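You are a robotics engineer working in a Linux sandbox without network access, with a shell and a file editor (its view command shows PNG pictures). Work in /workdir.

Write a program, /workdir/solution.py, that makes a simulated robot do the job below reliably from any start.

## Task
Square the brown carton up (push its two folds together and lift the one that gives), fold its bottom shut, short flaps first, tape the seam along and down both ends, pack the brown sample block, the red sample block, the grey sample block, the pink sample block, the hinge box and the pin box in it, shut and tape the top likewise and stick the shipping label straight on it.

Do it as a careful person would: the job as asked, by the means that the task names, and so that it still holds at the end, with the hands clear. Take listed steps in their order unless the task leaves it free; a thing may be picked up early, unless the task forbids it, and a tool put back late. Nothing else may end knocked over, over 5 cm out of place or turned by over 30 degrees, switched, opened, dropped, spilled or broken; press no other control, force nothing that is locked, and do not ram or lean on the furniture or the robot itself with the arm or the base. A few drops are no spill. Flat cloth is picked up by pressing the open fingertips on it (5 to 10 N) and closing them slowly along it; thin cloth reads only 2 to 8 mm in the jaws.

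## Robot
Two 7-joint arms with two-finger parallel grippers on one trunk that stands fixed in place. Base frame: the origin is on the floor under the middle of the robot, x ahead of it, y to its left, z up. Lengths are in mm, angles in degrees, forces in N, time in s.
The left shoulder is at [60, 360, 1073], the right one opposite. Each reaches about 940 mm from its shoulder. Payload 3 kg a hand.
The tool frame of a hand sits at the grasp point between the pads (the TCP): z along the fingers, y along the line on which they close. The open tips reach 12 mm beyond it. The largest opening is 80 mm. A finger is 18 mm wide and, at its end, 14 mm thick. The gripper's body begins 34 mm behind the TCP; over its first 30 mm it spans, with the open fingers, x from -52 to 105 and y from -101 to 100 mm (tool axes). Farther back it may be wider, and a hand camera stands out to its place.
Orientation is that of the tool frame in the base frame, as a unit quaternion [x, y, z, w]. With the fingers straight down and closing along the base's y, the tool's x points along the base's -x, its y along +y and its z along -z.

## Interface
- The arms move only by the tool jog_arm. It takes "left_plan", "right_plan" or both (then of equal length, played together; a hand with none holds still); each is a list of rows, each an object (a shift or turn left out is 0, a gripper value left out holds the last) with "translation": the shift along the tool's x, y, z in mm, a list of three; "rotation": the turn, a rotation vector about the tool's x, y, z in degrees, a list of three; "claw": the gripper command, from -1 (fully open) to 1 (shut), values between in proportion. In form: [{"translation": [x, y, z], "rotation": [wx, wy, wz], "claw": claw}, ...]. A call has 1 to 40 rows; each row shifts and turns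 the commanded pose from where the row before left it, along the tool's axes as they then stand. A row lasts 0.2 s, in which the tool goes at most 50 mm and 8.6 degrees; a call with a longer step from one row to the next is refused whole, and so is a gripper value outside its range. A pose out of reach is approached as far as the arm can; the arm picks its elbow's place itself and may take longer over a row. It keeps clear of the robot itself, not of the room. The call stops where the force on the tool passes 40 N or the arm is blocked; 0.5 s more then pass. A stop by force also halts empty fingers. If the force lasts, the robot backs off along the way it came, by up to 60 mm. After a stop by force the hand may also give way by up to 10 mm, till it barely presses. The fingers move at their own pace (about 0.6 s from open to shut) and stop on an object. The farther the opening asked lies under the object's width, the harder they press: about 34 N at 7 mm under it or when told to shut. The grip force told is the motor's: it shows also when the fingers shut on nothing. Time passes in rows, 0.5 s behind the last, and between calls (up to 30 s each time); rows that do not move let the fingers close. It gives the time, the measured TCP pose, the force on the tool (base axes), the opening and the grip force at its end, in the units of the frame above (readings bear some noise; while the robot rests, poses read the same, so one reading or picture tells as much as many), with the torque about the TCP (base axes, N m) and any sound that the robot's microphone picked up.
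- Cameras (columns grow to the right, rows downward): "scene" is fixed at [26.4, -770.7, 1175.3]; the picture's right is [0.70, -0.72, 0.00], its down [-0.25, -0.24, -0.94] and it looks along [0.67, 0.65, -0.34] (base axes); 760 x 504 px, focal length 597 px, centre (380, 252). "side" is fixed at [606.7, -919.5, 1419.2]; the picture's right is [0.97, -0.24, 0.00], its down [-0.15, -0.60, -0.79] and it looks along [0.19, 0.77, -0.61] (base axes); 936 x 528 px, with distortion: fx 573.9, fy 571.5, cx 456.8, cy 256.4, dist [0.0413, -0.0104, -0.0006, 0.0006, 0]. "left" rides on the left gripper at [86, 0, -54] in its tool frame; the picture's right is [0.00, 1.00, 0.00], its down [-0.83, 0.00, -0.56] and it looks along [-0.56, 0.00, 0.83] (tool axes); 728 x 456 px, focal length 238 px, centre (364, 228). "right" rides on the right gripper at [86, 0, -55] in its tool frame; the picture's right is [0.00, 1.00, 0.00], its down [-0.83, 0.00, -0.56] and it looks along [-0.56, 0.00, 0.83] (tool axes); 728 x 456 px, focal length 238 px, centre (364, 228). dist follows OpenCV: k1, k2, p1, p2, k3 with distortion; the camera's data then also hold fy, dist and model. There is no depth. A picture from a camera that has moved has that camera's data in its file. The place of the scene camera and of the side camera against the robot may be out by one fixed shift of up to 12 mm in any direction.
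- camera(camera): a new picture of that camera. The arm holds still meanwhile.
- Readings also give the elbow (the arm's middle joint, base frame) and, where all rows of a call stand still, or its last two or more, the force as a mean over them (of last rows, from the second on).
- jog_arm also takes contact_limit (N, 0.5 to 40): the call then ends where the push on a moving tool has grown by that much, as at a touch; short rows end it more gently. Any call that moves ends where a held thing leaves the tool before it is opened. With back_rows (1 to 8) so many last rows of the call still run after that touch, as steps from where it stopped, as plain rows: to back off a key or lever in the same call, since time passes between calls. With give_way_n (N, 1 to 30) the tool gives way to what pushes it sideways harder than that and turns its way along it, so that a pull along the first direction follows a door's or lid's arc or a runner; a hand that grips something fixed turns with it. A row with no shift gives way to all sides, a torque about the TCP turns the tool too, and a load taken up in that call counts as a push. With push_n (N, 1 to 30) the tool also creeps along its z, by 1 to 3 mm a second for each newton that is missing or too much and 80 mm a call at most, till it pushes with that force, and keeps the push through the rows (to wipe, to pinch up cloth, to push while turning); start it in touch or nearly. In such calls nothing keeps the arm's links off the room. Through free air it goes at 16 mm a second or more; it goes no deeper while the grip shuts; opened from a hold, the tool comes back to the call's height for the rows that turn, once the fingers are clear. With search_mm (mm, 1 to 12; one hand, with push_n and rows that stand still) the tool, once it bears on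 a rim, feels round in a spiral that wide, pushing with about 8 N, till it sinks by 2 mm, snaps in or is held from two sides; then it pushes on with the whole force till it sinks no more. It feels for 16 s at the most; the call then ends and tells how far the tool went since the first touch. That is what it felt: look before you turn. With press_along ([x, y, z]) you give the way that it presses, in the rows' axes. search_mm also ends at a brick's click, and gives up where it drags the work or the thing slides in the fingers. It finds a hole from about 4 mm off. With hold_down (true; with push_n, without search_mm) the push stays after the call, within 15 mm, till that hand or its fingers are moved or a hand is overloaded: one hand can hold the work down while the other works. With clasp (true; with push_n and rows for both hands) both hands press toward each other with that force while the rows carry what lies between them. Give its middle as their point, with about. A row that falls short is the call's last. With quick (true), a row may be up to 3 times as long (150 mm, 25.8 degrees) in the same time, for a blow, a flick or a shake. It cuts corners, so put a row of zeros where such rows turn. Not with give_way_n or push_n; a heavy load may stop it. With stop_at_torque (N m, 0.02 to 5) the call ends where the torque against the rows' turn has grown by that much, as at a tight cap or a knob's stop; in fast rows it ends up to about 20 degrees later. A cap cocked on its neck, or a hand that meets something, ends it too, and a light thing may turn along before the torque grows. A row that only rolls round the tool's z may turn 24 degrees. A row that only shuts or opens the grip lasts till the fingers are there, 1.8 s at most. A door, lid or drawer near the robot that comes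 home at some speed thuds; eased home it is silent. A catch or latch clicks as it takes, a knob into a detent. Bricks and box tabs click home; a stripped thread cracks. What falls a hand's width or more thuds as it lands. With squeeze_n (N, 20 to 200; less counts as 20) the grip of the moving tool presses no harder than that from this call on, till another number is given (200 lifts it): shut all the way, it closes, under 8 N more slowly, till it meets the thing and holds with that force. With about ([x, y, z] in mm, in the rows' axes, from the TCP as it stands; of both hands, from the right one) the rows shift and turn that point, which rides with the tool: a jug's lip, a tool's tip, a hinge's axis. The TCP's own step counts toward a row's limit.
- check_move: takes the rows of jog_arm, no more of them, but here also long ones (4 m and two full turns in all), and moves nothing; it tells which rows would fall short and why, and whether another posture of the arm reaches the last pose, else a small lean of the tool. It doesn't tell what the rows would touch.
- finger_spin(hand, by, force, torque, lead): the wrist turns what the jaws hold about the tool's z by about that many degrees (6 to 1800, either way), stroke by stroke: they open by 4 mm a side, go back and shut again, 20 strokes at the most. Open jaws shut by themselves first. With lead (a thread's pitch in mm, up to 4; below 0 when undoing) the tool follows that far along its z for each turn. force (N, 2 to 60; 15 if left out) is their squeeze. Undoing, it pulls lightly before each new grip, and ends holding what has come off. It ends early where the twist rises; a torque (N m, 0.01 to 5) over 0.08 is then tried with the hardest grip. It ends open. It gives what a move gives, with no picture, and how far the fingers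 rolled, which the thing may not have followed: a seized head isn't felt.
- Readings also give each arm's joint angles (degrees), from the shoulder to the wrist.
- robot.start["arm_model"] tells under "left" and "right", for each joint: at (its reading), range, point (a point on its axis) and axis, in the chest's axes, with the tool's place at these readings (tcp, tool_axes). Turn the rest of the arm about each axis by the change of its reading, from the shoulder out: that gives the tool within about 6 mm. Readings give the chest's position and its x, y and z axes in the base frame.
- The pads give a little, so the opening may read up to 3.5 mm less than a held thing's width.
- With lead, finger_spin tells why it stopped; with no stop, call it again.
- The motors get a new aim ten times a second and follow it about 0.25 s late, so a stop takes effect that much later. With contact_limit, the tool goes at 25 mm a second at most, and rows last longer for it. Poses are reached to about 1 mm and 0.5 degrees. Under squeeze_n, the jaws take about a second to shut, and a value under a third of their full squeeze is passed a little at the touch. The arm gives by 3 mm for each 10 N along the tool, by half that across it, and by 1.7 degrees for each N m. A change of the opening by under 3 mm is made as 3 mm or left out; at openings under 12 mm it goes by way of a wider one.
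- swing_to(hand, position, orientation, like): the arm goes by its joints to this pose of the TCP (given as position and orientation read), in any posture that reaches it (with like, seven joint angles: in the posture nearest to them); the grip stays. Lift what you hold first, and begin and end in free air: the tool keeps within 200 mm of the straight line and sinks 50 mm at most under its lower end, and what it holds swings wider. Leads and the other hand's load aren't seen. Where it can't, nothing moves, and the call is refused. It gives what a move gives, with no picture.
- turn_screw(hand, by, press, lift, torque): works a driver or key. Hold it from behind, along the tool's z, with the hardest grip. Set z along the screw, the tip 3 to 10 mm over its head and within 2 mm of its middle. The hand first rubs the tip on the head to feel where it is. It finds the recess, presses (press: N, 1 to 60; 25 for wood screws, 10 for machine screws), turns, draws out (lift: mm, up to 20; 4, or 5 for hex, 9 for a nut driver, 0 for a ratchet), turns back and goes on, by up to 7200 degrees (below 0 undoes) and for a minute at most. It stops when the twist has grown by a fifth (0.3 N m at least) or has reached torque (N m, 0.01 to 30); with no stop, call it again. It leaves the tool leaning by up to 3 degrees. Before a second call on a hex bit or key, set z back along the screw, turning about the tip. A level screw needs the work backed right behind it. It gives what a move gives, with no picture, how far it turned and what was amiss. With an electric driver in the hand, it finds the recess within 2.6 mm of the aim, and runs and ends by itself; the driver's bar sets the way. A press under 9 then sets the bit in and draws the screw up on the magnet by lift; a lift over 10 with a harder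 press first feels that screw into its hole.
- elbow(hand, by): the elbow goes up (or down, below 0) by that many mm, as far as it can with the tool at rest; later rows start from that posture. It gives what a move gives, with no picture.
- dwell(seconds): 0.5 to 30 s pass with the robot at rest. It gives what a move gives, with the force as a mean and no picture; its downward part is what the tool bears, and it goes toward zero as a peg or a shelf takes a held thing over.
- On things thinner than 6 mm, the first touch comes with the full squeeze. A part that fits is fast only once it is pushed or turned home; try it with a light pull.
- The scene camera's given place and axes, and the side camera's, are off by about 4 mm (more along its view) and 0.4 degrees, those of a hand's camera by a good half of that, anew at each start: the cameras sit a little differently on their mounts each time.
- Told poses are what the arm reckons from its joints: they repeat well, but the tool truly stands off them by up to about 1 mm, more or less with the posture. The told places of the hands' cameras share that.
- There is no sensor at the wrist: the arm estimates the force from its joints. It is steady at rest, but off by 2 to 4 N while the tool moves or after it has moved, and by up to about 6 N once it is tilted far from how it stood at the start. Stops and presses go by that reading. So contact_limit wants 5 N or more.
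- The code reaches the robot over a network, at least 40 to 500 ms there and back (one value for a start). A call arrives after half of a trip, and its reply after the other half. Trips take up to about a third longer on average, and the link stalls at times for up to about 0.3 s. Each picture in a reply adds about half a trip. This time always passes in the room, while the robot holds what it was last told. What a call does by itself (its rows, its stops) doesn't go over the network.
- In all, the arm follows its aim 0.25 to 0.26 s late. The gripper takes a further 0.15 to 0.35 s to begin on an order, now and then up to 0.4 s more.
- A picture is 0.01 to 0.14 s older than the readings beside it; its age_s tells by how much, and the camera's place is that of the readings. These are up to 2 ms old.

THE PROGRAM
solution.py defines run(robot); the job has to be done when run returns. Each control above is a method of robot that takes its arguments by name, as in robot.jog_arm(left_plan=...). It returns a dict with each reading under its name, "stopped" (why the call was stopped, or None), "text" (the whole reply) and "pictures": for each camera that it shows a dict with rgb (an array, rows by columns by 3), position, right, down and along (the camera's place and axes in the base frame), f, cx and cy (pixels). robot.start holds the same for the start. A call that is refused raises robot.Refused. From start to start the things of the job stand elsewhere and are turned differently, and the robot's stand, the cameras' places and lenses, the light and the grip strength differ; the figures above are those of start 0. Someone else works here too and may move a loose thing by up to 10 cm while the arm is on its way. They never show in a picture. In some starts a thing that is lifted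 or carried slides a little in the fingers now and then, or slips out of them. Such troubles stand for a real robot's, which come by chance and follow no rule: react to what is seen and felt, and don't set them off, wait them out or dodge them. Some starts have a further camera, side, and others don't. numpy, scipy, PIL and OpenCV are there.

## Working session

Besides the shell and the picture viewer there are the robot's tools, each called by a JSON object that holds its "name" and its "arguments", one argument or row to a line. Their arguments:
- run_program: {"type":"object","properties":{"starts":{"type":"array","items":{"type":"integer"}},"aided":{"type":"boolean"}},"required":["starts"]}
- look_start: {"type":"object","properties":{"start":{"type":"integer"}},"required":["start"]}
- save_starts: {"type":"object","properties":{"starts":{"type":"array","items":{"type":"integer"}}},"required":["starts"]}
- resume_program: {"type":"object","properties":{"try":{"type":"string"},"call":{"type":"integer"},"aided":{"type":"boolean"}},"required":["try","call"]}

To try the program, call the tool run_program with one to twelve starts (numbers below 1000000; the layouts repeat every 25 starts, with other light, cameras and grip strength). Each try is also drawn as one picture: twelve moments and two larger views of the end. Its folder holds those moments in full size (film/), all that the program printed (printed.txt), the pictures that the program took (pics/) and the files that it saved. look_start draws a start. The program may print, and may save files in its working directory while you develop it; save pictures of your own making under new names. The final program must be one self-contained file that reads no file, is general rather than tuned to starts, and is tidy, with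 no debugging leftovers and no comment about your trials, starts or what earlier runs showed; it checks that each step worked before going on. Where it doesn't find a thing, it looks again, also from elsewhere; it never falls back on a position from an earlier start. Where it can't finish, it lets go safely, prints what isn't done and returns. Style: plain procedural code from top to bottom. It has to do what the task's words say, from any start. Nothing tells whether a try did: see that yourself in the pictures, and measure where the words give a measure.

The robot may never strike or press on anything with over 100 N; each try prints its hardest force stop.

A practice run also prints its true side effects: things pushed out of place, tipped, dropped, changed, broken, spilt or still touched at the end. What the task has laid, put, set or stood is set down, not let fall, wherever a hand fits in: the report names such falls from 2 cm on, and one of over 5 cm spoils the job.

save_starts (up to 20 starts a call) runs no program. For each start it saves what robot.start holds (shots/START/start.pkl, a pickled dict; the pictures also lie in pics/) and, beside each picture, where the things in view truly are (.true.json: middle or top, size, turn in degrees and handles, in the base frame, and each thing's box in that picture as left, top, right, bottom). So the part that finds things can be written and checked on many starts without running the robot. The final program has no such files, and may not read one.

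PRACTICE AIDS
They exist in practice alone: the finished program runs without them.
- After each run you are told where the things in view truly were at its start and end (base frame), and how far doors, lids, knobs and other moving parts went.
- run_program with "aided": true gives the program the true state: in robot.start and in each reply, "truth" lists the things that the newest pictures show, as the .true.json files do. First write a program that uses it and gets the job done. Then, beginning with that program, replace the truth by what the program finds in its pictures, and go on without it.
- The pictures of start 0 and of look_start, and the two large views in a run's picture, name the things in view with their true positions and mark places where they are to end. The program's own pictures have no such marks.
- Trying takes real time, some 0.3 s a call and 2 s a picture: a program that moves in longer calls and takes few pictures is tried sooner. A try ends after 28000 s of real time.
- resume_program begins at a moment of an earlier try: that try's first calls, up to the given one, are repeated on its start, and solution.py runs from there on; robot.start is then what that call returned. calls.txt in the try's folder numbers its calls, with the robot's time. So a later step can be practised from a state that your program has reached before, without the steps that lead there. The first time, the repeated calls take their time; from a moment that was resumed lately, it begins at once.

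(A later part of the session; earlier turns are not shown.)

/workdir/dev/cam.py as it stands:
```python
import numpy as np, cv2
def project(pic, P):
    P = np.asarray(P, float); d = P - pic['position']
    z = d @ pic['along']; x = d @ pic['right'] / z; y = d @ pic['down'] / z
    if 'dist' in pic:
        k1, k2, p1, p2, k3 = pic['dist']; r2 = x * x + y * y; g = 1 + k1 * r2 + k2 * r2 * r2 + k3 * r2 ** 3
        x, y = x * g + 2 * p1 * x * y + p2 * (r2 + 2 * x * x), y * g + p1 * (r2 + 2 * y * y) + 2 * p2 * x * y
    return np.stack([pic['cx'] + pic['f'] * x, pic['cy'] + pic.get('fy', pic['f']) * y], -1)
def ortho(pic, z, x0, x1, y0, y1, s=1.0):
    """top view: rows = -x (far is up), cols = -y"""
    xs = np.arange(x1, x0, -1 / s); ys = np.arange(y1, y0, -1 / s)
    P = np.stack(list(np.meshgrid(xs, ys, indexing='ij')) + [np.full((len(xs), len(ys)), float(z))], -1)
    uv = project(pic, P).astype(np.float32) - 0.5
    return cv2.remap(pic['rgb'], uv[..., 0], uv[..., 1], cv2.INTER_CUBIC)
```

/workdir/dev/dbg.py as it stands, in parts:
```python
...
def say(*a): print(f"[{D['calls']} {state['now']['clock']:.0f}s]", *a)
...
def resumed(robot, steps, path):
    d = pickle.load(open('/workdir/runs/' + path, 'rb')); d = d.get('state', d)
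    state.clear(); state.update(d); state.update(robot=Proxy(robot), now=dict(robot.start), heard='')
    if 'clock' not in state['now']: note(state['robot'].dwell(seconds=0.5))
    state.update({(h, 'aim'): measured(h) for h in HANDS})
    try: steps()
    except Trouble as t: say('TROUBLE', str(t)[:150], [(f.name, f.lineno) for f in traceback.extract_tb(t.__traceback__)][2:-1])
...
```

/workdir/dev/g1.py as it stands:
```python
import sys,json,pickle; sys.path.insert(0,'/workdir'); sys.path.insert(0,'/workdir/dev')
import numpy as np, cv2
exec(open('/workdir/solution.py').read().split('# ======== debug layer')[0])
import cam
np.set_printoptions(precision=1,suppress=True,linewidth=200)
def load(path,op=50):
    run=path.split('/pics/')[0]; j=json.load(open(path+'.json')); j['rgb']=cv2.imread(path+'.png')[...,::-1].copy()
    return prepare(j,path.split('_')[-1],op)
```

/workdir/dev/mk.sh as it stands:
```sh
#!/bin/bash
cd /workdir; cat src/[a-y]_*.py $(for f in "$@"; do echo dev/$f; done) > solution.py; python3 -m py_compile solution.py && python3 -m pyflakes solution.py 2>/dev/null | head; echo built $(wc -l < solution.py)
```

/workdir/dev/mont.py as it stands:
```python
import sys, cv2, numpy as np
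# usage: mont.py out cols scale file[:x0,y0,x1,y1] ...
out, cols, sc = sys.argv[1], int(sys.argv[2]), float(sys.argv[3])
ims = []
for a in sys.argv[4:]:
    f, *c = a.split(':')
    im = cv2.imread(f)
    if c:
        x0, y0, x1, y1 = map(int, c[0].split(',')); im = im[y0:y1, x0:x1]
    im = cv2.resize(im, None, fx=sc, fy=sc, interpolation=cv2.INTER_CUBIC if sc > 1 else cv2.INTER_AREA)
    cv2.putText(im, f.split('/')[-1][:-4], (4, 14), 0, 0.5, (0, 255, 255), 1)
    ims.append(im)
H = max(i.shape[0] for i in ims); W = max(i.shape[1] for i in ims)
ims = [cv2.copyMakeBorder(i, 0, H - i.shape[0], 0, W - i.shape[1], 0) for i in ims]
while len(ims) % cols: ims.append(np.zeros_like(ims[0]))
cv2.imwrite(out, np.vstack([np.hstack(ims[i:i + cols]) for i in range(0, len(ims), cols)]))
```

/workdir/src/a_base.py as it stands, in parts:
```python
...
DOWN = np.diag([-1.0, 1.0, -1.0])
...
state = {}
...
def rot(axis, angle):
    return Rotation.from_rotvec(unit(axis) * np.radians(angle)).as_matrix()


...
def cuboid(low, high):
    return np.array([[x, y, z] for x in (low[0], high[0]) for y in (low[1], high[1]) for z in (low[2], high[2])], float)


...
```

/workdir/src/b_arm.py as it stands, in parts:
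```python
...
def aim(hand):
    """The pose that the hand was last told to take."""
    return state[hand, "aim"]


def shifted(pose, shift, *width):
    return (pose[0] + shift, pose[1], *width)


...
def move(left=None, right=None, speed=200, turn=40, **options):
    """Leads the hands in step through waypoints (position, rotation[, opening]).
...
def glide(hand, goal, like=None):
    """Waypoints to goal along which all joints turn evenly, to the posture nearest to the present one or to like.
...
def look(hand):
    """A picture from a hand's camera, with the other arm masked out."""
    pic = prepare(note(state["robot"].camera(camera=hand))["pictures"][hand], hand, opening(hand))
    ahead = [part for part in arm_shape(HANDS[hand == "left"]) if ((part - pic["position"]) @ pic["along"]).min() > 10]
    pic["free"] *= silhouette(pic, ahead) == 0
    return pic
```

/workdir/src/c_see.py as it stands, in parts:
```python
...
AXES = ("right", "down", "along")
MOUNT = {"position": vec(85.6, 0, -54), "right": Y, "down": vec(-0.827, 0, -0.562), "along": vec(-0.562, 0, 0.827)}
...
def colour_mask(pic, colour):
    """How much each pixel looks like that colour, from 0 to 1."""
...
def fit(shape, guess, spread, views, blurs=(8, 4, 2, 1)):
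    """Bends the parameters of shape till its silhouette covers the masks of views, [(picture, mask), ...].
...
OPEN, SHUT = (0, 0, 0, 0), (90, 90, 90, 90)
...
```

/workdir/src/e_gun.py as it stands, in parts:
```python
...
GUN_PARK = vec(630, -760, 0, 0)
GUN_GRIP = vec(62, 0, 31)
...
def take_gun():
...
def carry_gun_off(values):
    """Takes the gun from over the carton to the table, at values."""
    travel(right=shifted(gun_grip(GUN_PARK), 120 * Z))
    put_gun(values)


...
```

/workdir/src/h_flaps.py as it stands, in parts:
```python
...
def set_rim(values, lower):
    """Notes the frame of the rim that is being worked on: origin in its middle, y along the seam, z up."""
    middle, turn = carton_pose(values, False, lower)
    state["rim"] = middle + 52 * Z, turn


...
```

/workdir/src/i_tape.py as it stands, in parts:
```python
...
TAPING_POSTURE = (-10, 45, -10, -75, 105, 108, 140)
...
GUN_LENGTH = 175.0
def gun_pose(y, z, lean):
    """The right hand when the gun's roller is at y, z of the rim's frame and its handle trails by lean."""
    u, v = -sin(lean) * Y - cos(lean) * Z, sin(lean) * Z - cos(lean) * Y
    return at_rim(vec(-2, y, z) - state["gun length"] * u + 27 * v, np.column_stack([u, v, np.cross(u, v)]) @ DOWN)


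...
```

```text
truly, at the end (base frame, mm): brown carton middle [696.0, -174.0, 792.0], turned -91.0 degrees; sample block middle [652.0, -176.0, 755.0], turned 0.0 degrees; brown carton inside top [609.0, -173.0, 748.0], turned -91.0 degrees; sample block middle [567.0, -176.0, 755.0], turned 0.0 degrees; sample block middle [619.0, 32.0, 751.0], turned -85.0 degrees; sample block middle [639.0, 405.0, 751.0], turned 0.0 degrees; hinge box middle [595.0, 346.0, 756.0], turned 0.0 degrees; pin box middle [719.0, 381.0, 756.0], turned 90.0 degrees; shipping label middle [844.0, 101.0, 815.0], turned -100.0 degrees; brown carton left top flap middle [610.0, -54.0, 882.0], turned to -0.1 degrees (shut 90.0, open 0.0); brown carton right top flap middle [608.0, -298.0, 882.0], turned to 0.3 degrees (shut 90.0, open 0.0); brown carton left wall middle [610.0, -54.0, 792.0], turned to 88.0 degrees (shut 90.0, open 0.0); brown carton front top flap middle [695.0, -174.0, 886.0], turned to 0.3 degrees (shut 90.0, open 0.0); label feeder middle [870.0, 96.0, 777.0], turned -100.0 degrees; brown carton right wall middle [608.0, -298.0, 792.0], turned to 88.0 degrees (shut 90.0, open 0.0); brown carton back top flap middle [523.0, -178.0, 886.0], turned to 1.1 degrees (shut 90.0, open 0.0)
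truly, parts that move: brown carton left bottom flap turns from 90 (shut) to 0 (open) degrees: 0 at the start, -0.8 to 172 on the way, 90 at the end; brown carton front bottom flap turns from 90 (shut) to 0 (open) degrees: 0 at the start, 0 to 90.4 on the way, 90.3 at the end; brown carton left wall turns from 90 (shut) to 0 (open) degrees: 2 at the start, 2 to 95.3 on the way, 88 at the end; brown carton back bottom flap turns from 90 (shut) to 0 (open) degrees: 0 at the start, -2.8 to 90.3 on the way, 90.3 at the end; brown carton back wall turns from 90 (shut) to 0 (open) degrees: 178 at the start, 84.7 to 178 on the way, 92 at the end; brown carton left top flap turns from 90 (shut) to 0 (open) degrees: 0 at the start, -0.1 to 0 on the way, -0.1 at the end; brown carton front top flap turns from 90 (shut) to 0 (open) degrees: 0 at the start, 0 to 0.3 on the way, 0.3 at the end; brown carton right bottom flap turns from 90 (shut) to 0 (open) degrees: -0 at the start, -0.5 to 172 on the way, 90 at the end
tape_seam: the gun has shifted in the fingers
tape_seam: the gun has shifted in the fingers
tape_seam: the gun has shifted in the fingers
[289 666s] whole True [0, 0, 0, 2, 0] 169.2
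pack_items: there is no room to get at the grey sample block
pack_items: there is no room to get at the grey sample block
pack_items: there is no room to get at the grey sample block
pack_items: there is no room to get at the grey sample block
Stopped, because it went wrong four times. Not done: pack it, carry it to the taping place, fold the top's short flaps, fold the top's long flaps, tape the top, carry it to the labelling place, take the label, lay it on the carton, press it down, put the tape gun back.
[527 1134s] park_gun@291 turn_carton_over@317 label None thuds []

start 11: the program ran to its end; ended at 1188 s after 541 calls; force stops 0; side effects: none; picture: runs/078_start11/film.png
truly, at the start (base frame, mm): brown carton middle [698.0, -242.0, 742.0], turned -94.0 degrees; sample block middle [594.0, -72.0, 751.0], turned 7.0 degrees; brown carton inside top [654.0, -239.0, 828.0], turned -94.0 degrees; sample block middle [621.0, 48.0, 751.0], turned 137.0 degrees; sample block middle [757.0, -39.0, 751.0], turned -97.0 degrees; sample block middle [876.0, 83.0, 751.0], turned 92.0 degrees; hinge box middle [756.0, 192.0, 756.0], turned 46.0 degrees; pin box middle [742.0, 61.0, 756.0], turned 81.0 degrees; shipping label middle [880.0, -65.0, 815.0], turned -112.0 degrees; brown carton back bottom flap middle [593.0, -405.0, 752.0], turned to 0.0 degrees (shut 90.0, open 0.0); brown carton right bottom flap middle [595.0, -441.0, 745.0], turned to -0.0 degrees (shut 90.0, open 0.0); brown carton back wall middle [687.0, -412.0, 752.0], turned to 178.0 degrees (shut 90.0, open 0.0); brown carton front bottom flap middle [605.0, -236.0, 742.0], turned to 0.0 degrees (shut 90.0, open 0.0); brown carton right wall middle [684.0, -447.0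, 745.0], turned to 2.0 degrees (shut 90.0, open 0.0); brown carton left bottom flap middle [611.0, -201.0, 749.0], turned to 0.0 degrees (shut 90.0, open 0.0); brown carton left wall middle [701.0, -207.0, 749.0], turned to 2.0 degrees (shut 90.0, open 0.0)
truly, at the end (base frame, mm): brown carton middle [694.0, -263.0, 792.0], turned -55.0 degrees; sample block middle [659.0, -291.0, 754.0], turned 35.0 degrees; brown carton inside top [623.0, -313.0, 748.0], turned -55.0 degrees; sample block middle [588.0, -340.0, 755.0], turned 35.0 degrees; sample block middle [660.0, -290.0, 776.0], turned -145.0 degrees; sample block middle [589.0, -339.0, 777.0], turned 34.0 degrees; hinge box middle [658.0, -291.0, 803.0], turned -145.0 degrees; pin box middle [590.0, -339.0, 804.0], turned 35.0 degrees; shipping label middle [594.0, -343.0, 845.0], turned -145.0 degrees; red tape gun middle [732.0, -688.0, 769.0], turned 20.0 degrees; brown carton left top flap middle [580.0, -250.0, 838.0], turned to 91.1 degrees (shut 90.0, open 0.0); brown carton front top flap middle [659.0, -287.0, 843.0], turned to 90.2 degrees (shut 90.0, open 0.0); brown carton left wall middle [554.0, -216.0, 792.0], turned to 87.9 degrees (shut 90.0, open 0.0); brown carton back top flap middle [591.0, -343.0, 843.0], turned to 90.2 degrees (shut 90.0, open 0.0); brown carton right wall middle [695.0, -415.0, 792.0], turned to 87.9 degrees (shut 90.0, open 0.0); brown carton left bottom flap middle [580.0, -250.0, 745.0], turned to 89.7 degrees (shut 90.0, open 0.0)
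truly, parts that move: brown carton back bottom flap turns from 90 (shut) to 0 (open) degrees: 0 at the start, -3.1 to 90.3 on the way, 90 at the end; brown carton right bottom flap turns from 90 (shut) to 0 (open) degrees: -0 at the start, -0 to 172 on the way, 89.7 at the end; brown carton back wall turns from 90 (shut) to 0 (open) degrees: 178 at the start, 85 to 178 on the way, 92.1 at the end; brown carton front bottom flap turns from 90 (shut) to 0 (open) degrees: 0 at the start, 0 to 90.4 on the way, 90 at the end; brown carton right wall turns from 90 (shut) to 0 (open) degrees: 2 at the start, 2 to 95 on the way, 87.9 at the end; brown carton left bottom flap turns from 90 (shut) to 0 (open) degrees: 0 at the start, 0 to 172 on the way, 89.7 at the end; brown carton left wall turns from 90 (shut) to 0 (open) degrees: 2 at the start, 2 to 95 on the way, 87.9 at the end; brown carton back top flap turns from 90 (shut) to 0 (open) degrees: 0 at the start, 0 to 90.4 on the way, 90.2 at the end
tape_seam: the gun has shifted in the fingers
[231 521s] whole True [0, 0, 0, 4, 0] 172.3
[493 1078s] whole True [0, 0, 0, 0, 2] 173.2
The carton is packed, taped and labelled.
[541 1187s] press_label@539 put_gun_back@541 label [-41.3  -6.2  -1.6] thuds []

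start 12: the program ran to its end; ended at 581 s after 290 calls; force stops 1, the hardest at 47 N; side effects: none; picture: runs/078_start12/film.png
truly, at the start (base frame, mm): brown carton middle [730.0, -267.0, 742.0], turned -72.0 degrees; sample block middle [575.0, -89.0, 751.0], turned 75.0 degrees; brown carton inside top [688.0, -281.0, 828.0], turned -72.0 degrees; sample block middle [606.0, 88.0, 751.0], turned 0.0 degrees; sample block middle [667.0, -13.0, 751.0], turned -14.0 degrees; sample block middle [625.0, 175.0, 751.0], turned 117.0 degrees; hinge box middle [765.0, -39.0, 756.0], turned -92.0 degrees; pin box middle [783.0, 129.0, 756.0], turned -101.0 degrees; shipping label middle [861.0, -14.0, 815.0], turned -106.0 degrees; brown carton left bottom flap middle [634.0, -262.0, 749.0], turned to 0.0 degrees (shut 90.0, open 0.0); brown carton front bottom flap middle [641.0, -296.0, 742.0], turned to 0.0 degrees (shut 90.0, open 0.0); label feeder middle [886.0, -21.0, 777.0], turned -106.0 degrees; brown carton back bottom flap middle [694.0, -458.0, 752.0], turned to 0.0 degrees (shut 90.0, open 0.0); brown carton left wall middle [719.0, -234.0, 749.0], turned to 2.0 degrees (shut 90.0, open 0.0); brown carton right bottom flap middle [708.0, -490.0, 745.0], turned to -0.0 degrees (shut 90.0, open 0.0); brown carton back wall middle [783.0, -428.0, 752.0], turned to 178.0 degrees (shut 90.0, open 0.0)
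truly, at the end (base frame, mm): brown carton middle [659.0, -255.0, 876.0], turned -61.0 degrees; sample block middle [715.0, 210.0, 751.0], turned 89.0 degrees; brown carton inside top [735.0, -213.0, 921.0], turned -61.0 degrees; sample block middle [606.0, 88.0, 751.0], turned 0.0 degrees; sample block middle [626.0, 285.0, 751.0], turned 0.0 degrees; sample block middle [625.0, 175.0, 751.0], turned 117.0 degrees; hinge box middle [698.0, 45.0, 756.0], turned -90.0 degrees; pin box middle [783.0, 129.0, 756.0], turned -101.0 degrees; shipping label middle [861.0, -14.0, 815.0], turned -106.0 degrees; red tape gun middle [691.0, -796.0, 769.0], turned -2.0 degrees; brown carton left bottom flap middle [698.0, -148.0, 922.0], turned to 91.4 degrees (shut 90.0, open 0.0); brown carton left wall middle [678.0, -109.0, 876.0], turned to 87.7 degrees (shut 90.0, open 0.0); brown carton back bottom flap middle [784.0, -194.0, 953.0], turned to 53.4 degrees (shut 90.0, open 0.0); brown carton front bottom flap middle [689.0, -238.0, 953.0], turned to 53.3 degrees (shut 90.0, open 0.0); brown carton left top flap middle [678.0, -109.0, 787.0], turned to -0.2 degrees (shut 90.0, open 0.0); brown carton back wall middle [814.0, -177.0, 876.0], turned to 92.3 degrees (shut 90.0, open 0.0)
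truly, parts that move: brown carton left bottom flap turns from 90 (shut) to 0 (open) degrees: 0 at the start, 0 to 172 on the way, 91.4 at the end; brown carton front bottom flap turns from 90 (shut) to 0 (open) degrees: 0 at the start, 0 to 90.4 on the way, 53.3 at the end; brown carton back bottom flap turns from 90 (shut) to 0 (open) degrees: 0 at the start, -2.9 to 90.3 on the way, 53.4 at the end; brown carton left wall turns from 90 (shut) to 0 (open) degrees: 2 at the start, 2 to 94.1 on the way, 87.7 at the end; brown carton right bottom flap turns from 90 (shut) to 0 (open) degrees: -0 at the start, -0.1 to 172 on the way, 91.2 at the end; brown carton back wall turns from 90 (shut) to 0 (open) degrees: 178 at the start, 85.9 to 178 on the way, 92.3 at the end; brown carton right top flap turns from 90 (shut) to 0 (open) degrees: -0 at the start, -0 to 0.7 on the way, 0.6 at the end; brown carton back top flap turns from 90 (shut) to 0 (open) degrees: 0 at the start, 0 to 0.1 on the way, 0.1 at the end
tape_seam: the gun has shifted in the fingers
tape_seam: the gun has shifted in the fingers
tape_seam: stopped in row 3 (left hand): the force on the tool passed its limit at 47 N (the readings are from after the stop); the commanded pose is now the measured one
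tape_seam: the gun has shifted in the fingers
Stopped, because it went wrong four times. Not done: tape the bottom, lay the tape gun aside again, turn the carton over, pack it, carry it to the taping place, fold the top's short flaps, fold the top's long flaps, tape the top, carry it to the labelling place, take the label, lay it on the carton, press it down, put the tape gun back.
[290 581s] fold_short_flaps@145 fold_long_flaps@152 label None thuds ['62bring_item']

start 14: the program ran to its end; ended at 1320 s after 604 calls; force stops 0; side effects: none; picture: runs/078_start14/film.png
truly, at the start (base frame, mm): brown carton middle [735.0, -205.0, 742.0], turned -90.0 degrees; sample block middle [632.0, -15.0, 751.0], turned 78.0 degrees; brown carton inside top [690.0, -205.0, 828.0], turned -90.0 degrees; sample block middle [740.0, 197.0, 751.0], turned -101.0 degrees; sample block middle [717.0, -14.0, 751.0], turned -176.0 degrees; sample block middle [628.0, 195.0, 751.0], turned -164.0 degrees; hinge box middle [889.0, 128.0, 756.0], turned 14.0 degrees; pin box middle [772.0, 51.0, 756.0], turned -3.0 degrees; shipping label middle [865.0, 25.0, 815.0], turned -90.0 degrees; brown carton back bottom flap middle [641.0, -375.0, 752.0], turned to 0.0 degrees (shut 90.0, open 0.0); brown carton front bottom flap middle [641.0, -205.0, 742.0], turned to 0.0 degrees (shut 90.0, open 0.0); brown carton left bottom flap middle [645.0, -170.0, 749.0], turned to 0.0 degrees (shut 90.0, open 0.0); brown carton right bottom flap middle [645.0, -410.0, 745.0], turned to -0.0 degrees (shut 90.0, open 0.0); label feeder middle [891.0, 25.0, 777.0], turned -90.0 degrees; brown carton back wall middle [735.0, -375.0, 752.0], turned to 178.0 degrees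 (shut 90.0, open 0.0); brown carton left wall middle [735.0, -170.0, 749.0], turned to 2.0 degrees (shut 90.0, open 0.0)
truly, at the end (base frame, mm): brown carton middle [693.0, -262.0, 792.0], turned -53.0 degrees; sample block middle [657.0, -290.0, 754.0], turned -144.0 degrees; brown carton inside top [624.0, -313.0, 748.0], turned -53.0 degrees; sample block middle [590.0, -341.0, 755.0], turned -143.0 degrees; sample block middle [660.0, -289.0, 776.0], turned -143.0 degrees; sample block middle [590.0, -342.0, 776.0], turned 37.0 degrees; hinge box middle [658.0, -290.0, 803.0], turned -143.0 degrees; pin box middle [590.0, -341.0, 803.0], turned -143.0 degrees; shipping label middle [595.0, -343.0, 845.0], turned -144.0 degrees; red tape gun middle [731.0, -626.0, 769.0], turned 11.0 degrees; brown carton left top flap middle [580.0, -252.0, 838.0], turned to 91.3 degrees (shut 90.0, open 0.0); brown carton right wall middle [698.0, -414.0, 792.0], turned to 87.8 degrees (shut 90.0, open 0.0); brown carton right top flap middle [671.0, -380.0, 838.0], turned to 91.5 degrees (shut 90.0, open 0.0); brown carton front top flap middle [659.0, -287.0, 843.0], turned to 90.2 degrees (shut 90.0, open 0.0); brown carton left wall middle [553.0, -218.0, 792.0], turned to 87.8 degrees (shut 90.0, open 0.0); brown carton right bottom flap middle [671.0, -380.0, 745.0], turned to 89.7 degrees (shut 90.0, open 0.0)
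truly, parts that move: brown carton back bottom flap turns from 90 (shut) to 0 (open) degrees: 0 at the start, -3.2 to 90.3 on the way, 90 at the end; brown carton front bottom flap turns from 90 (shut) to 0 (open) degrees: 0 at the start, 0 to 90.3 on the way, 90 at the end; brown carton left bottom flap turns from 90 (shut) to 0 (open) degrees: 0 at the start, -0.3 to 172 on the way, 89.7 at the end; brown carton right bottom flap turns from 90 (shut) to 0 (open) degrees: -0 at the start, -0.3 to 172 on the way, 89.7 at the end; brown carton back wall turns from 90 (shut) to 0 (open) degrees: 178 at the start, 85.2 to 178 on the way, 92.2 at the end; brown carton left wall turns from 90 (shut) to 0 (open) degrees: 2 at the start, 2 to 94.8 on the way, 87.8 at the end; brown carton right wall turns from 90 (shut) to 0 (open) degrees: 2 at the start, 2 to 94.8 on the way, 87.8 at the end; brown carton back top flap turns from 90 (shut) to 0 (open) degrees: 0 at the start, 0 to 90.4 on the way, 90.2 at the end
[194 423s] whole False [0, 0, 0, 4, 0] 168.4
tape_seam: the tape has a gap
[280 610s] whole True [0, 0, 0, 2, 0] 167.5
[556 1206s] whole True [0, 0, 0, 4, 0] 169.3
The carton is packed, taped and labelled.
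[604 1320s] press_label@602 put_gun_back@604 label [-40.3  -3.4  -1.8] thuds []

start 15: the program ran to its end; ended at 1315 s after 663 calls; force stops 0; side effects: none; picture: runs/078_start15/film.png
truly, at the start (base frame, mm): brown carton middle [706.0, -183.0, 742.0], turned -99.0 degrees; sample block middle [595.0, 101.0, 751.0], turned 25.0 degrees; brown carton inside top [662.0, -176.0, 828.0], turned -99.0 degrees; sample block middle [585.0, 231.0, 751.0], turned 93.0 degrees; sample block middle [670.0, 16.0, 751.0], turned 174.0 degrees; sample block middle [697.0, 108.0, 751.0], turned 116.0 degrees; hinge box middle [784.0, 63.0, 756.0], turned 92.0 degrees; pin box middle [712.0, 266.0, 756.0], turned -9.0 degrees; shipping label middle [891.0, 45.0, 815.0], turned -60.0 degrees; brown carton front bottom flap middle [613.0, -168.0, 742.0], turned to 0.0 degrees (shut 90.0, open 0.0); brown carton left bottom flap middle [622.0, -134.0, 749.0], turned to 0.0 degrees (shut 90.0, open 0.0); brown carton back bottom flap middle [586.0, -336.0, 752.0], turned to 0.0 degrees (shut 90.0, open 0.0); brown carton left wall middle [711.0, -148.0, 749.0], turned to 2.0 degrees (shut 90.0, open 0.0); brown carton back wall middle [679.0, -351.0, 752.0], turned to 178.0 degrees (shut 90.0, open 0.0); brown carton right bottom flap middle [585.0, -371.0, 745.0], turned to -0.0 degrees (shut 90.0, open 0.0); brown carton right wall middle [673.0, -386.0, 745.0], turned to 2.0 degrees (shut 90.0, open 0.0)
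truly, at the end (base frame, mm): brown carton middle [693.0, -266.0, 792.0], turned -54.0 degrees; sample block middle [659.0, -293.0, 754.0], turned 36.0 degrees; brown carton inside top [623.0, -317.0, 748.0], turned -54.0 degrees; sample block middle [587.0, -344.0, 755.0], turned 36.0 degrees; sample block middle [660.0, -293.0, 776.0], turned -145.0 degrees; sample block middle [587.0, -344.0, 776.0], turned 35.0 degrees; hinge box middle [660.0, -293.0, 803.0], turned -145.0 degrees; pin box middle [588.0, -345.0, 803.0], turned -145.0 degrees; shipping label middle [591.0, -343.0, 845.0], turned -144.0 degrees; red tape gun middle [843.0, -589.0, 769.0], turned 0.0 degrees; brown carton right wall middle [696.0, -418.0, 792.0], turned to 87.8 degrees (shut 90.0, open 0.0); brown carton right top flap middle [670.0, -384.0, 839.0], turned to 90.4 degrees (shut 90.0, open 0.0); brown carton left top flap middle [580.0, -255.0, 839.0], turned to 90.8 degrees (shut 90.0, open 0.0); brown carton right bottom flap middle [670.0, -384.0, 745.0], turned to 89.7 degrees (shut 90.0, open 0.0); brown carton front top flap middle [658.0, -291.0, 843.0], turned to 90.2 degrees (shut 90.0, open 0.0); brown carton left wall middle [553.0, -221.0, 792.0], turned to 87.8 degrees (shut 90.0, open 0.0)
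truly, parts that move: brown carton front bottom flap turns from 90 (shut) to 0 (open) degrees: 0 at the start, 0 to 90.3 on the way, 90 at the end; brown carton left bottom flap turns from 90 (shut) to 0 (open) degrees: 0 at the start, 0 to 172 on the way, 89.7 at the end; brown carton back bottom flap turns from 90 (shut) to 0 (open) degrees: 0 at the start, -2.7 to 90.3 on the way, 90 at the end; brown carton left wall turns from 90 (shut) to 0 (open) degrees: 2 at the start, 2 to 94.3 on the way, 87.8 at the end; brown carton back wall turns from 90 (shut) to 0 (open) degrees: 178 at the start, 85.7 to 178 on the way, 92.2 at the end; brown carton right bottom flap turns from 90 (shut) to 0 (open) degrees: -0 at the start, -0.2 to 172 on the way, 89.7 at the end; brown carton right wall turns from 90 (shut) to 0 (open) degrees: 2 at the start, 2 to 94.3 on the way, 87.8 at the end; brown carton back top flap turns from 90 (shut) to 0 (open) degrees: 0 at the start, 0 to 90.3 on the way, 90.2 at the end
[158 332s] whole True [0, 0, 0, 4, 0] 173.5
tape_seam: the tape does not hold the flaps
tape_seam: the tape does not hold the flaps
[615 1212s] whole True [0, 0, 0, 6, 0, 0, 2, 0, 6, 0, 0, 0, 0, 6, 0] 172.8
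The carton is packed, taped and labelled.
[663 1315s] press_label@661 put_gun_back@663 label [-39.8   2.2   0.8] thuds []
```

```bash
cd /workdir
for s in 3 9 10 11 12; do echo == $s; grep -h "bring_gun\|handle_in" runs/078_start$s/trace.txt | sed -e 's/q\[[^]]*\]//g; s/T\[[^]]*\] //g' | grep -v CAM | grep "\[7[45][0-9], -3[89][0-9], 10" | cut -c1-150 | head -9; done
```

```text
== 3
502 1020.9 bring_gun [754, -384, 1062] F[2.1, 2.2, -8.2] o22.1   
== 9
== 10
== 11
445 968.2 bring_gun [757, -387, 1062] F[0.4, -0.4, -2.6] o22.1   
447 972.2 bring_gun [758, -386, 1030] F[0.3, -0.5, 2.1] o22.1  stopped in row 13 (right hand): the force on the tool changed by as much as was asked; 
448 973.8 bring_gun [620, -202, 859] F[-2.8, 6.4, 17.8] o36.2  | [758, -386, 1049] F[-0.9, -0.1, -1.8] o22.1   
== 12
```

```bash
cd /workdir && awk '$1>=123 && $1<=175' runs/078_start9/trace.txt | sed -e 's/q\[[^]]*\]//g; s/T\[[^]]*\] //g' | cut -c1-190; ls runs/078_start9/pics | grep right.png | tail -28 | tr '\n' ' '
```

```text
123 259.8 hold_flaps_shut [633, -179, 1066] F[-0.8, 0.0, 1.6] o35.9  | [686, -367, 1057] F[-0.8, -1.4, -1.9] o0.0   
124 261.2 settle   
125 263.6 hold_flaps_shut [627, -185, 996] F[2.2, 1.2, 2.4] o35.9  | [695, -360, 990] F[-2.0, -1.5, -0.7] o0.0   
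126 267.0 hold_flaps_shut [721, -331, 943] F[-4.0, -1.4, 11.3] o0.0   
127 270.4 hold_flaps_shut [610, -206, 943] F[1.5, 2.9, 18.1] o35.9   
128 273.1 hold_flaps_shut [751, -356, 1045] F[-0.2, -1.3, -1.5] o0.0   
129 276.2 hold_flaps_shut [696, -438, 1129] F[-0.5, -0.4, -1.2] o0.0   
132 283.2 find_gun [660, -762, 921] F[0.3, -0.8, -0.7] o49.6   
134 285.4 close_on_gun [693, -761, 852] F[-1.2, -1.5, -1.1] o49.6   
135 286.7 close_on_gun [693, -761, 807] F[1.0, -0.4, 1.6] o49.6   
136 288.9 close_on_gun [692, -761, 771] F[0.2, -2.1, 1.9] o49.6   
137 290.9 close_on_gun [693, -761, 772] F[-1.0, -0.9, 2.3] o22.0   
139 293.3 take_gun [693, -761, 817] F[-0.7, -0.6, -4.7] o22.0   
141 295.3 bring_gun [692, -761, 916] F[-0.4, 0.1, -4.9] o22.0   
142 303.9 bring_gun [920, -434, 1127] F[-4.9, -3.5, -7.5] o22.0   
143 306.5 bring_gun [765, -379, 1145] F[-4.8, -1.3, -6.2] o22.0   
145 312.0 let_flaps_go [695, -154, 977] F[-0.6, 1.2, 2.8] o0.0   
146 315.4 draw_back [627, 93, 1117] F[1.8, -1.2, 1.7] o0.0   
147 318.1 draw_back [758, -319, 1194] F[-3.8, -1.4, -6.9] o22.0   
148 319.5 settle   
149 326.3 carry_gun_off [691, -760, 892] F[0.6, 0.2, -3.7] o22.0   
150 327.6 put_gun [691, -760, 816] F[0.6, -2.0, -3.4] o22.0   
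151 331.2 put_gun [691, -760, 772] F[-0.8, -2.1, -2.2] o22.0  stopped in row 12 (right hand): the force on the tool changed by as much as was asked; the 
152 332.6 let_gun_go [692, -760, 772] F[-1.5, -2.7, -0.3] o50.0   
153 334.4 let_gun_go [692, -760, 890] F[-0.9, -0.8, -2.2] o50.0   
154 338.1 find_carton [625, -30, 1142] F[0.9, 0.4, 0.8] o0.0  | [626, -501, 1142] F[-0.5, -0.6, -0.9] o50.0   
157 343.3 carry_between_hands [610, -126, 982] F[-0.9, 1.0, -0.5] o60.0  | [819, -327, 981] F[-1.8, -1.0, -0.2] o60.0   
158 345.1 carry_between_hands [611, -127, 925] F[-1.5, 3.3, 24.0] o60.0  | [819, -327, 926] F[-3.3, -1.0, 23.2] o60.0   
159 346.4 settle   
160 347.6 carry_between_hands [613, -128, 923] F[0.2, 0.2, 1.0] o60.0  | [820, -327, 923] F[0.0, -1.1, -1.9] o60.0  stopped in row 2 (right hand): the force on the tool passed its limit at 4
161 350.2 back_off [613, -128, 1082] F[-0.4, 1.1, 0.7] o60.0   
162 353.0 back_off [819, -326, 1082] F[-0.4, -0.9, -1.6] o60.0   
163 354.3 settle   
164 358.3 find_carton [632, 10, 1143] F[0.4, -1.0, -0.9] o60.0  | [632, -464, 1144] F[0.9, 0.6, -2.4] o60.0   
167 363.6 carry_between_hands [613, -123, 982] F[-0.6, 0.8, 1.6] o60.0  | [819, -325, 983] F[0.1, 0.6, 0.2] o60.0   
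168 365.4 carry_between_hands [614, -122, 912] F[-1.4, 1.8, 2.0] o60.0  | [819, -324, 913] F[0.6, -1.6, 0.5] o60.0   
169 366.8 settle   
170 368.6 carry_between_hands [623, -130, 916] F[-10.1, 12.4, -0.6] o60.0  | [812, -322, 918] F[9.0, -10.1, -1.4] o60.0   
171 370.9 carry_between_hands [586, -181, 917] F[-11.4, 11.1, 1.5] o60.0  | [784, -364, 918] F[12.2, -11.5, -0.3] o60.0   
172 372.9 carry_between_hands [572, -167, 912] F[-0.2, 1.3, -0.1] o60.0  | [798, -372, 911] F[-1.5, 0.8, 0.3] o60.0   
173 374.1 carry_between_hands [557, -154, 982] F[1.0, 0.0, 1.1] o60.0  | [814, -386, 982] F[-0.3, -0.8, -0.8] o60.0   
174 378.3 find_carton [625, -34, 1142] F[0.5, 1.5, -0.9] o60.0  | [624, -506, 1142] F[-0.2, -1.3, -1.1] o60.0   
073_right.png 076_right.png 084_right.png 105_right.png 121_right.png 134_right.png 143_right.png 151_right.png 161_right.png 164_right.png 169_right.png 171_right.png 176_right.png 189_right.png 200_right.png 211_right.png 221_right.png 224_right.png 229_right.png 231_right.png 236_right.png 249_right.png 260_right.png 269_right.png 272_right.png 277_right.png 279_right.png 283_right.png 
```

```bash
cd /workdir && python3 dev/mont.py /tmp/m.png 3 0.55 runs/078_start9/pics/{169,171,176}_right.png runs/078_start9/pics/{229,231,236}_right.png; cat > dev/h1.py <<'E'
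exec(open('/workdir/dev/g1.py').read())
import glob
def hin(f):
    pic=load(f,22); turn=np.column_stack([pic[k] for k in AXES])@np.array([MOUNT[k] for k in AXES]); position=pic['position']-turn@(MOUNT['position']+state['right','mount error'])
    handle = cuboid((-50, -11, 15), (62, 11, 43)) - GUN_GRIP
    shape=lambda values:[handle @ (turn @ DOWN @ rot(Y, values[1])).T + position + values[0] * turn[:, 2]]
    m=colour_mask(pic,'red'); v,q=fit(shape,(0,0),(10,10),[(pic,m)],(16,8,4)); return position,v,q,m
if __name__=='__main__':
  for st in sys.argv[1:]:
    state.update(pickle.load(open(f'/workdir/runs/{st}/state_survey.pkl','rb'))); o=''
    for f in sorted(glob.glob(f'/workdir/runs/{st}/pics/*_right.png')):
        im=cv2.imread(f)[:200,330:400].reshape(-1,3).mean(0)
        if im[2]>1.8*im[1]:
            p,v,q,m=hin(f[:-4]); o+=f" {f[-13:-10]}z{p[2]:.0f}{v}q{q:.2f}"
    print(st,o)
E
python3 dev/h1.py 078_start{9,3,12,10,11,7}
```

```text
078_start9  063z770[-0.6 -2.5]q0.84 066z815[-2.8 -4.5]q0.67 169z772[-2.5 -5.2]q0.87 171z817[-2.6 -5.4]q0.68 176z1145[ 1.9 -2.7]q0.85 229z771[-3.  -4.9]q0.85 231z816[-2.7 -4.9]q0.68 236z1145[ 1.  -2.6]q0.87 277z771[-4.2 -5.1]q0.83 279z815[-4.  -5.2]q0.65 283z1145[ 0.3 -2.6]q0.82
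078_start3  063z771[-4.4 -6.1]q0.70 065z816[-4.4 -6.4]q0.62 168z771[-4.6 -6.3]q0.77 180z771[-4.  -5.6]q0.85 182z816[-3.8 -5.6]q0.69 187z1145[-0.3 -3.3]q0.76 229z772[-4.2 -5.8]q0.79 231z816[-3.9 -5.7]q0.66 282z772[-3.3 -6.3]q0.80 284z817[-3.  -6.3]q0.69 289z1147[-0.4 -4.4]q0.71 550z771[-5.4 -5.7]q0.80 552z817[-4.9 -5.5]q0.62 557z1062[-0.  -2.2]q0.83 597z771[-4.8 -6. ]q0.78 599z815[-4.6 -6.1]q0.64 603z1059[-0.3 -3.2]q0.79 645z771[-4.7 -6. ]q0.77 656z771[-4.5 -6. ]q0.79 658z816[-4.3 -6. ]q0.62 662z1060[ 0.5 -2.7]q0.84 702z770[-5.3 -5.9]q0.77 704z815[-5.1 -6. ]q0.62 708z1060[-0.  -2.5]q0.82
078_start12  093z771[-3.7 -5.8]q0.38 095z816[-3.4 -5.7]q0.46 202z771[-3.7 -5.3]q0.55 205z816[-3.4 -5.2]q0.48 209z1146[27.8 31.8]q0.09 251z770[-5.  -5.5]q0.49 263z772[-3.4 -6.1]q0.54 265z817[-3.4 -6.3]q0.50 270z1144[24.8 30. ]q0.10 321z770[-5.1 -5.8]q0.47 323z815[-4.6 -5.4]q0.44
078_start10  021z773[-0.6 -4.3]q0.78 024z817[-0.4 -4.6]q0.75 131z770[-3.2 -5. ]q0.81 133z815[-3.5 -5.3]q0.71 138z1145[31.1 33.5]q0.09 181z772[-2.1 -5. ]q0.80 183z816[-1.7 -5. ]q0.70 188z1146[31.  33.3]q0.10 230z772[-2.6 -6.2]q0.79 232z816[-2.5 -6.1]q0.65 236z1146[31.1 33.3]q0.10 278z773[-0.2 -4.6]q0.79 280z817[-0.4 -4.8]q0.74 284z1146[-0.  -4.5]q0.70
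078_start11  161z769[-0.9 -1.9]q0.93 163z814[-0.7 -2.2]q0.90 169z1144[-3.4 -4.4]q0.74 211z770[-4.8 -4.7]q0.86 213z814[-4.8 -5.1]q0.70 218z1145[-2.8 -4.1]q0.74 490z769[-6.  -5.2]q0.83 492z815[-5.6 -5.4]q0.66 497z1061[-2.5 -3.6]q0.77
078_start7  085z772[-1.3 -3.8]q0.80 087z816[-2.6 -5.1]q0.68 188z772[-3.3 -5.2]q0.80 190z816[-3.2 -5.5]q0.70 195z1145[-1.2 -4.3]q0.72 470z771[-4.  -5.4]q0.79 472z816[-3.9 -5.6]q0.70 477z1059[-0.9 -3.8]q0.74
```

View /tmp/m.png

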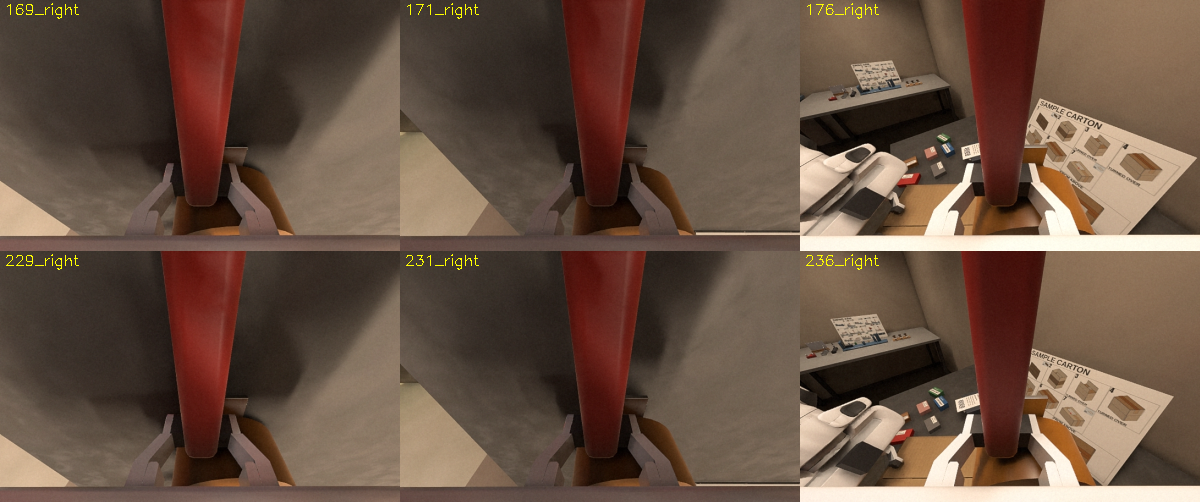

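```bash
cd /workdir && python3 dev/mont.py /tmp/m.png 3 0.55 runs/078_start12/pics/{205,209,270}_right.png runs/078_start10/pics/{133,138,284}_right.png; for s in 10 12; do grep -h "bring_gun" runs/078_start$s/trace.txt | sed -e 's/q\[[^]]*\]//g' | cut -c1-130 | head -13; done
```

```text
107 244.1 bring_gun [693, -762, 915] F[-0.6, 0.1, -5.3] T[0.25, 0.38, 0.06] o22.1   
108 252.6 bring_gun [908, -445, 1126] F[-1.4, -1.1, -6.8] T[0.21, 0.0, 0.24] o22.1   
109 255.1 bring_gun [756, -382, 1145] F[-1.5, -2.0, -6.4] T[0.25, 0.1, 0.28] o22.1   
151 343.2 bring_gun [690, -760, 915] F[-0.9, 0.7, -4.3] T[0.07, 0.05, 0.17] o22.1   
152 351.8 bring_gun [902, -443, 1127] F[-0.6, -1.6, -8.5] T[0.33, -0.23, 0.22] o22.1   
153 355.2 bring_gun [754, -372, 1147] F[-0.7, -1.7, -7.1] T[0.38, 0.04, 0.3] o22.1   
195 445.9 bring_gun [688, -761, 915] F[-0.7, 0.6, -4.9] T[-0.04, 0.42, 0.07] o22.1   
196 454.3 bring_gun [909, -452, 1127] F[-1.4, -1.7, -7.7] T[0.36, -0.08, 0.24] o22.1   
197 457.1 bring_gun [760, -384, 1146] F[-0.5, -1.3, -8.1] T[0.55, 0.06, 0.12] o22.1   
239 546.4 bring_gun [698, -762, 916] F[-0.5, 0.1, -6.1] T[0.16, 0.31, 0.13] o22.1   
240 555.0 bring_gun [901, -448, 1127] F[-1.5, -0.3, -7.7] T[0.33, -0.21, 0.11] o22.1   
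241 557.6 bring_gun [753, -377, 1146] F[-1.1, -1.0, -7.9] T[0.42, -0.08, 0.17] o22.1   
243 561.7 bring_gun [752, -377, 1110] F[-0.9, -1.8, -2.3] T[0.62, 0.16, 0.26] o22.1  stopped in row 14 (right hand): the force on 
171 323.6 bring_gun [693, -762, 917] F[0.4, -1.0, -2.7] T[-0.11, 0.38, -0.14] o21.9   
172 332.3 bring_gun [910, -438, 1128] F[0.5, -1.9, -5.9] T[0.04, -0.09, 0.21] o21.9   
173 335.5 bring_gun [758, -378, 1146] F[0.5, 0.3, -6.0] T[-0.18, 0.19, 0.0] o21.9   
226 435.6 bring_gun [682, -773, 916] F[-0.2, -1.0, -4.3] T[-0.18, 0.01, 0.06] o21.9   
227 444.1 bring_gun [900, -454, 1126] F[-1.2, -0.8, -6.8] T[-0.12, 0.01, 0.0] o21.9   
228 446.8 bring_gun [750, -387, 1145] F[0.2, 0.1, -4.5] T[-0.25, 0.05, 0.08] o21.9   
280 548.9 bring_gun [695, -761, 916] F[0.8, -1.3, 0.0] T[-0.22, 0.08, 0.03] o0.0  stopped in row 3 (right hand): the held thing le
281 550.1 bring_gun [694, -761, 916] F[0.9, -1.3, 0.0] T[-0.2, 0.13, 0.04] o0.0  stopped in row 1 (right hand): the held thing lef
282 551.0 bring_gun [693, -761, 916] F[0.5, -2.2, 1.7] T[0.03, 0.21, 0.08] o0.0   
283 559.3 bring_gun [900, -461, 1127] F[-1.1, -1.3, -1.7] T[0.03, -0.18, 0.05] o0.0   
284 561.8 bring_gun [754, -389, 1146] F[0.5, -0.4, -1.5] T[0.0, -0.27, 0.05] o0.0   
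```

View /tmp/m.png

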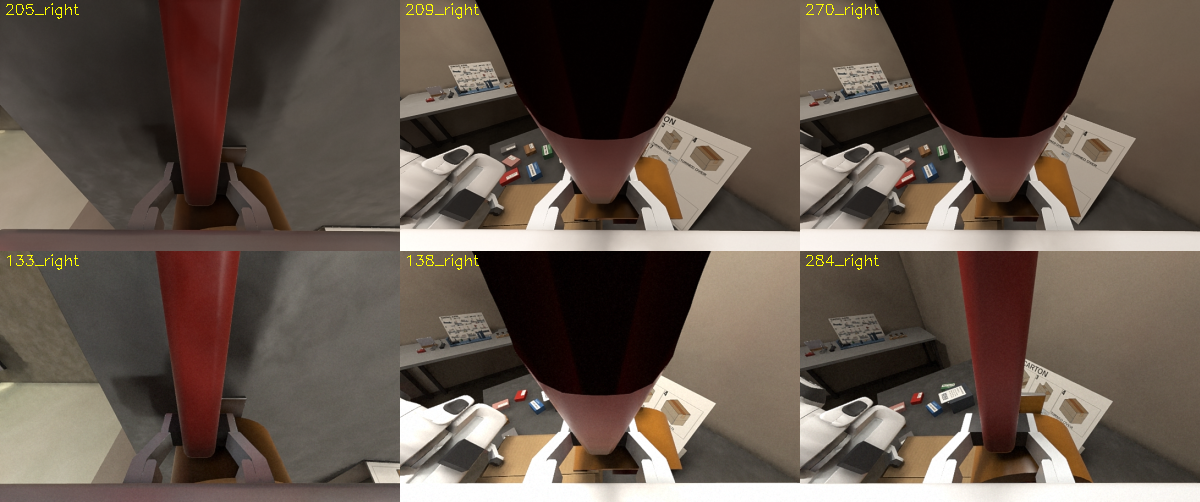

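```bash
cd /workdir && cat > dev/h2.py <<'E'
exec(open('/workdir/dev/g1.py').read())
import glob
for st in sys.argv[1:]:
    state.update(pickle.load(open(f'/workdir/runs/{st}/state_survey.pkl','rb'))); o=''
    for f in sorted(glob.glob(f'/workdir/runs/{st}/pics/*_right.png')):
        im=cv2.imread(f)[:200,330:400].reshape(-1,3).mean(0)
        if im[2]>1.8*im[1]:
            p=load(f[:-4],22); w=(colour_mask(p,'red')[5:40,230:500]>0.5).sum(1).mean(); z=p['position'][2]
            o+=f" {'|' if z<850 else '^' if z>1000 else ''}{w:.0f}"
    print(st,o)
E
python3 dev/h2.py 078_start{2,3,7,8,9,10,11,12,14,15} 077_start{0,1,4,6,8} 073_start{13,17,20}
cat > dev/x1.py <<'E'

def run(robot):
    def width(): return round((colour_mask(look("right"), "red")[5:40, 230:500] > 0.5).sum(1).mean())
    def steps():
        set_rim(state['carton'], OPEN); state['gun length'] = GUN_LENGTH; place = GUN_PARK
        say('grip', state['now']['right_grip_force'], width())
        for speed, gspeed in ((200, 150), (40, 150), (40, 90)):
            move(right=shifted(aim("right"), 100 * Z), speed=speed); ws = [width()]
            way = glide("right", gun_pose(-175, 60, -30), like=TAPING_POSTURE)
            for k in range(0, len(way), 6):
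                move(right=way[k:k + 6], speed=gspeed, turn=gspeed / 5); ws.append(width())
            say(speed, gspeed, ws)
            move(right=[gun_pose(-172, 60, -30), gun_pose(-60, 110, 0)], speed=120, turn=30)
            carry_gun_off(GUN_PARK); take_gun(); say('new', width())
    resumed(robot, steps, '078_start10/state_fold_long_flaps.pkl')
E
bash dev/mk.sh dbg.py x1.py
```

```text
078_start2  |140 140 |138 139 ^138 |138 138 ^136
078_start3  |152 151 |152 |153 154 ^153 |153 153 |148 147 ^148 |158 158 ^157 |154 154 ^153 |154 |153 153 ^152 |156 157 ^155
078_start7  |152 151 |153 151 ^151 |154 153 ^152
078_start8  |147 146 |145 143 ^141 |150 148 ^146
078_start9  |154 152 |147 147 ^146 |149 150 ^148 |152 153 ^151
078_start10  |143 142 |148 148 ^255 |144 144 ^257 |141 142 ^245 |141 141 ^141
078_start11  |153 151 ^151 |152 151 ^150 |154 152 ^151
078_start12  |143 144 |145 145 ^237 |148 |140 141 ^209 |147 148
078_start14  |153 153 |150 149 ^148 |150 239 |147 146 ^145 |154 154 ^153
078_start15  |159 159 |164 164 ^162 |165 164 ^162 |162 161 ^160 |165 165 ^163
077_start0  |147 145 |148 148 ^146 |148 148 ^146 |148 146
077_start1  |157 155 ^155 |165 164 ^163
077_start4  |163 |163 162 |168 168 ^167 |158 157 ^157
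077_start6  |152 149 |153 153 ^152 |150 150 ^149
077_start8  |150 149 |144 142 ^140
073_start13  |157 156 |162 161 ^161 ^161
073_start17  |152 151 |149 149 ^147 ^147 |149 150 ^148 ^148
073_start20  |155 153 |145 145 ^144 ^142 |155 155 ^153 ^153
built 1818
```

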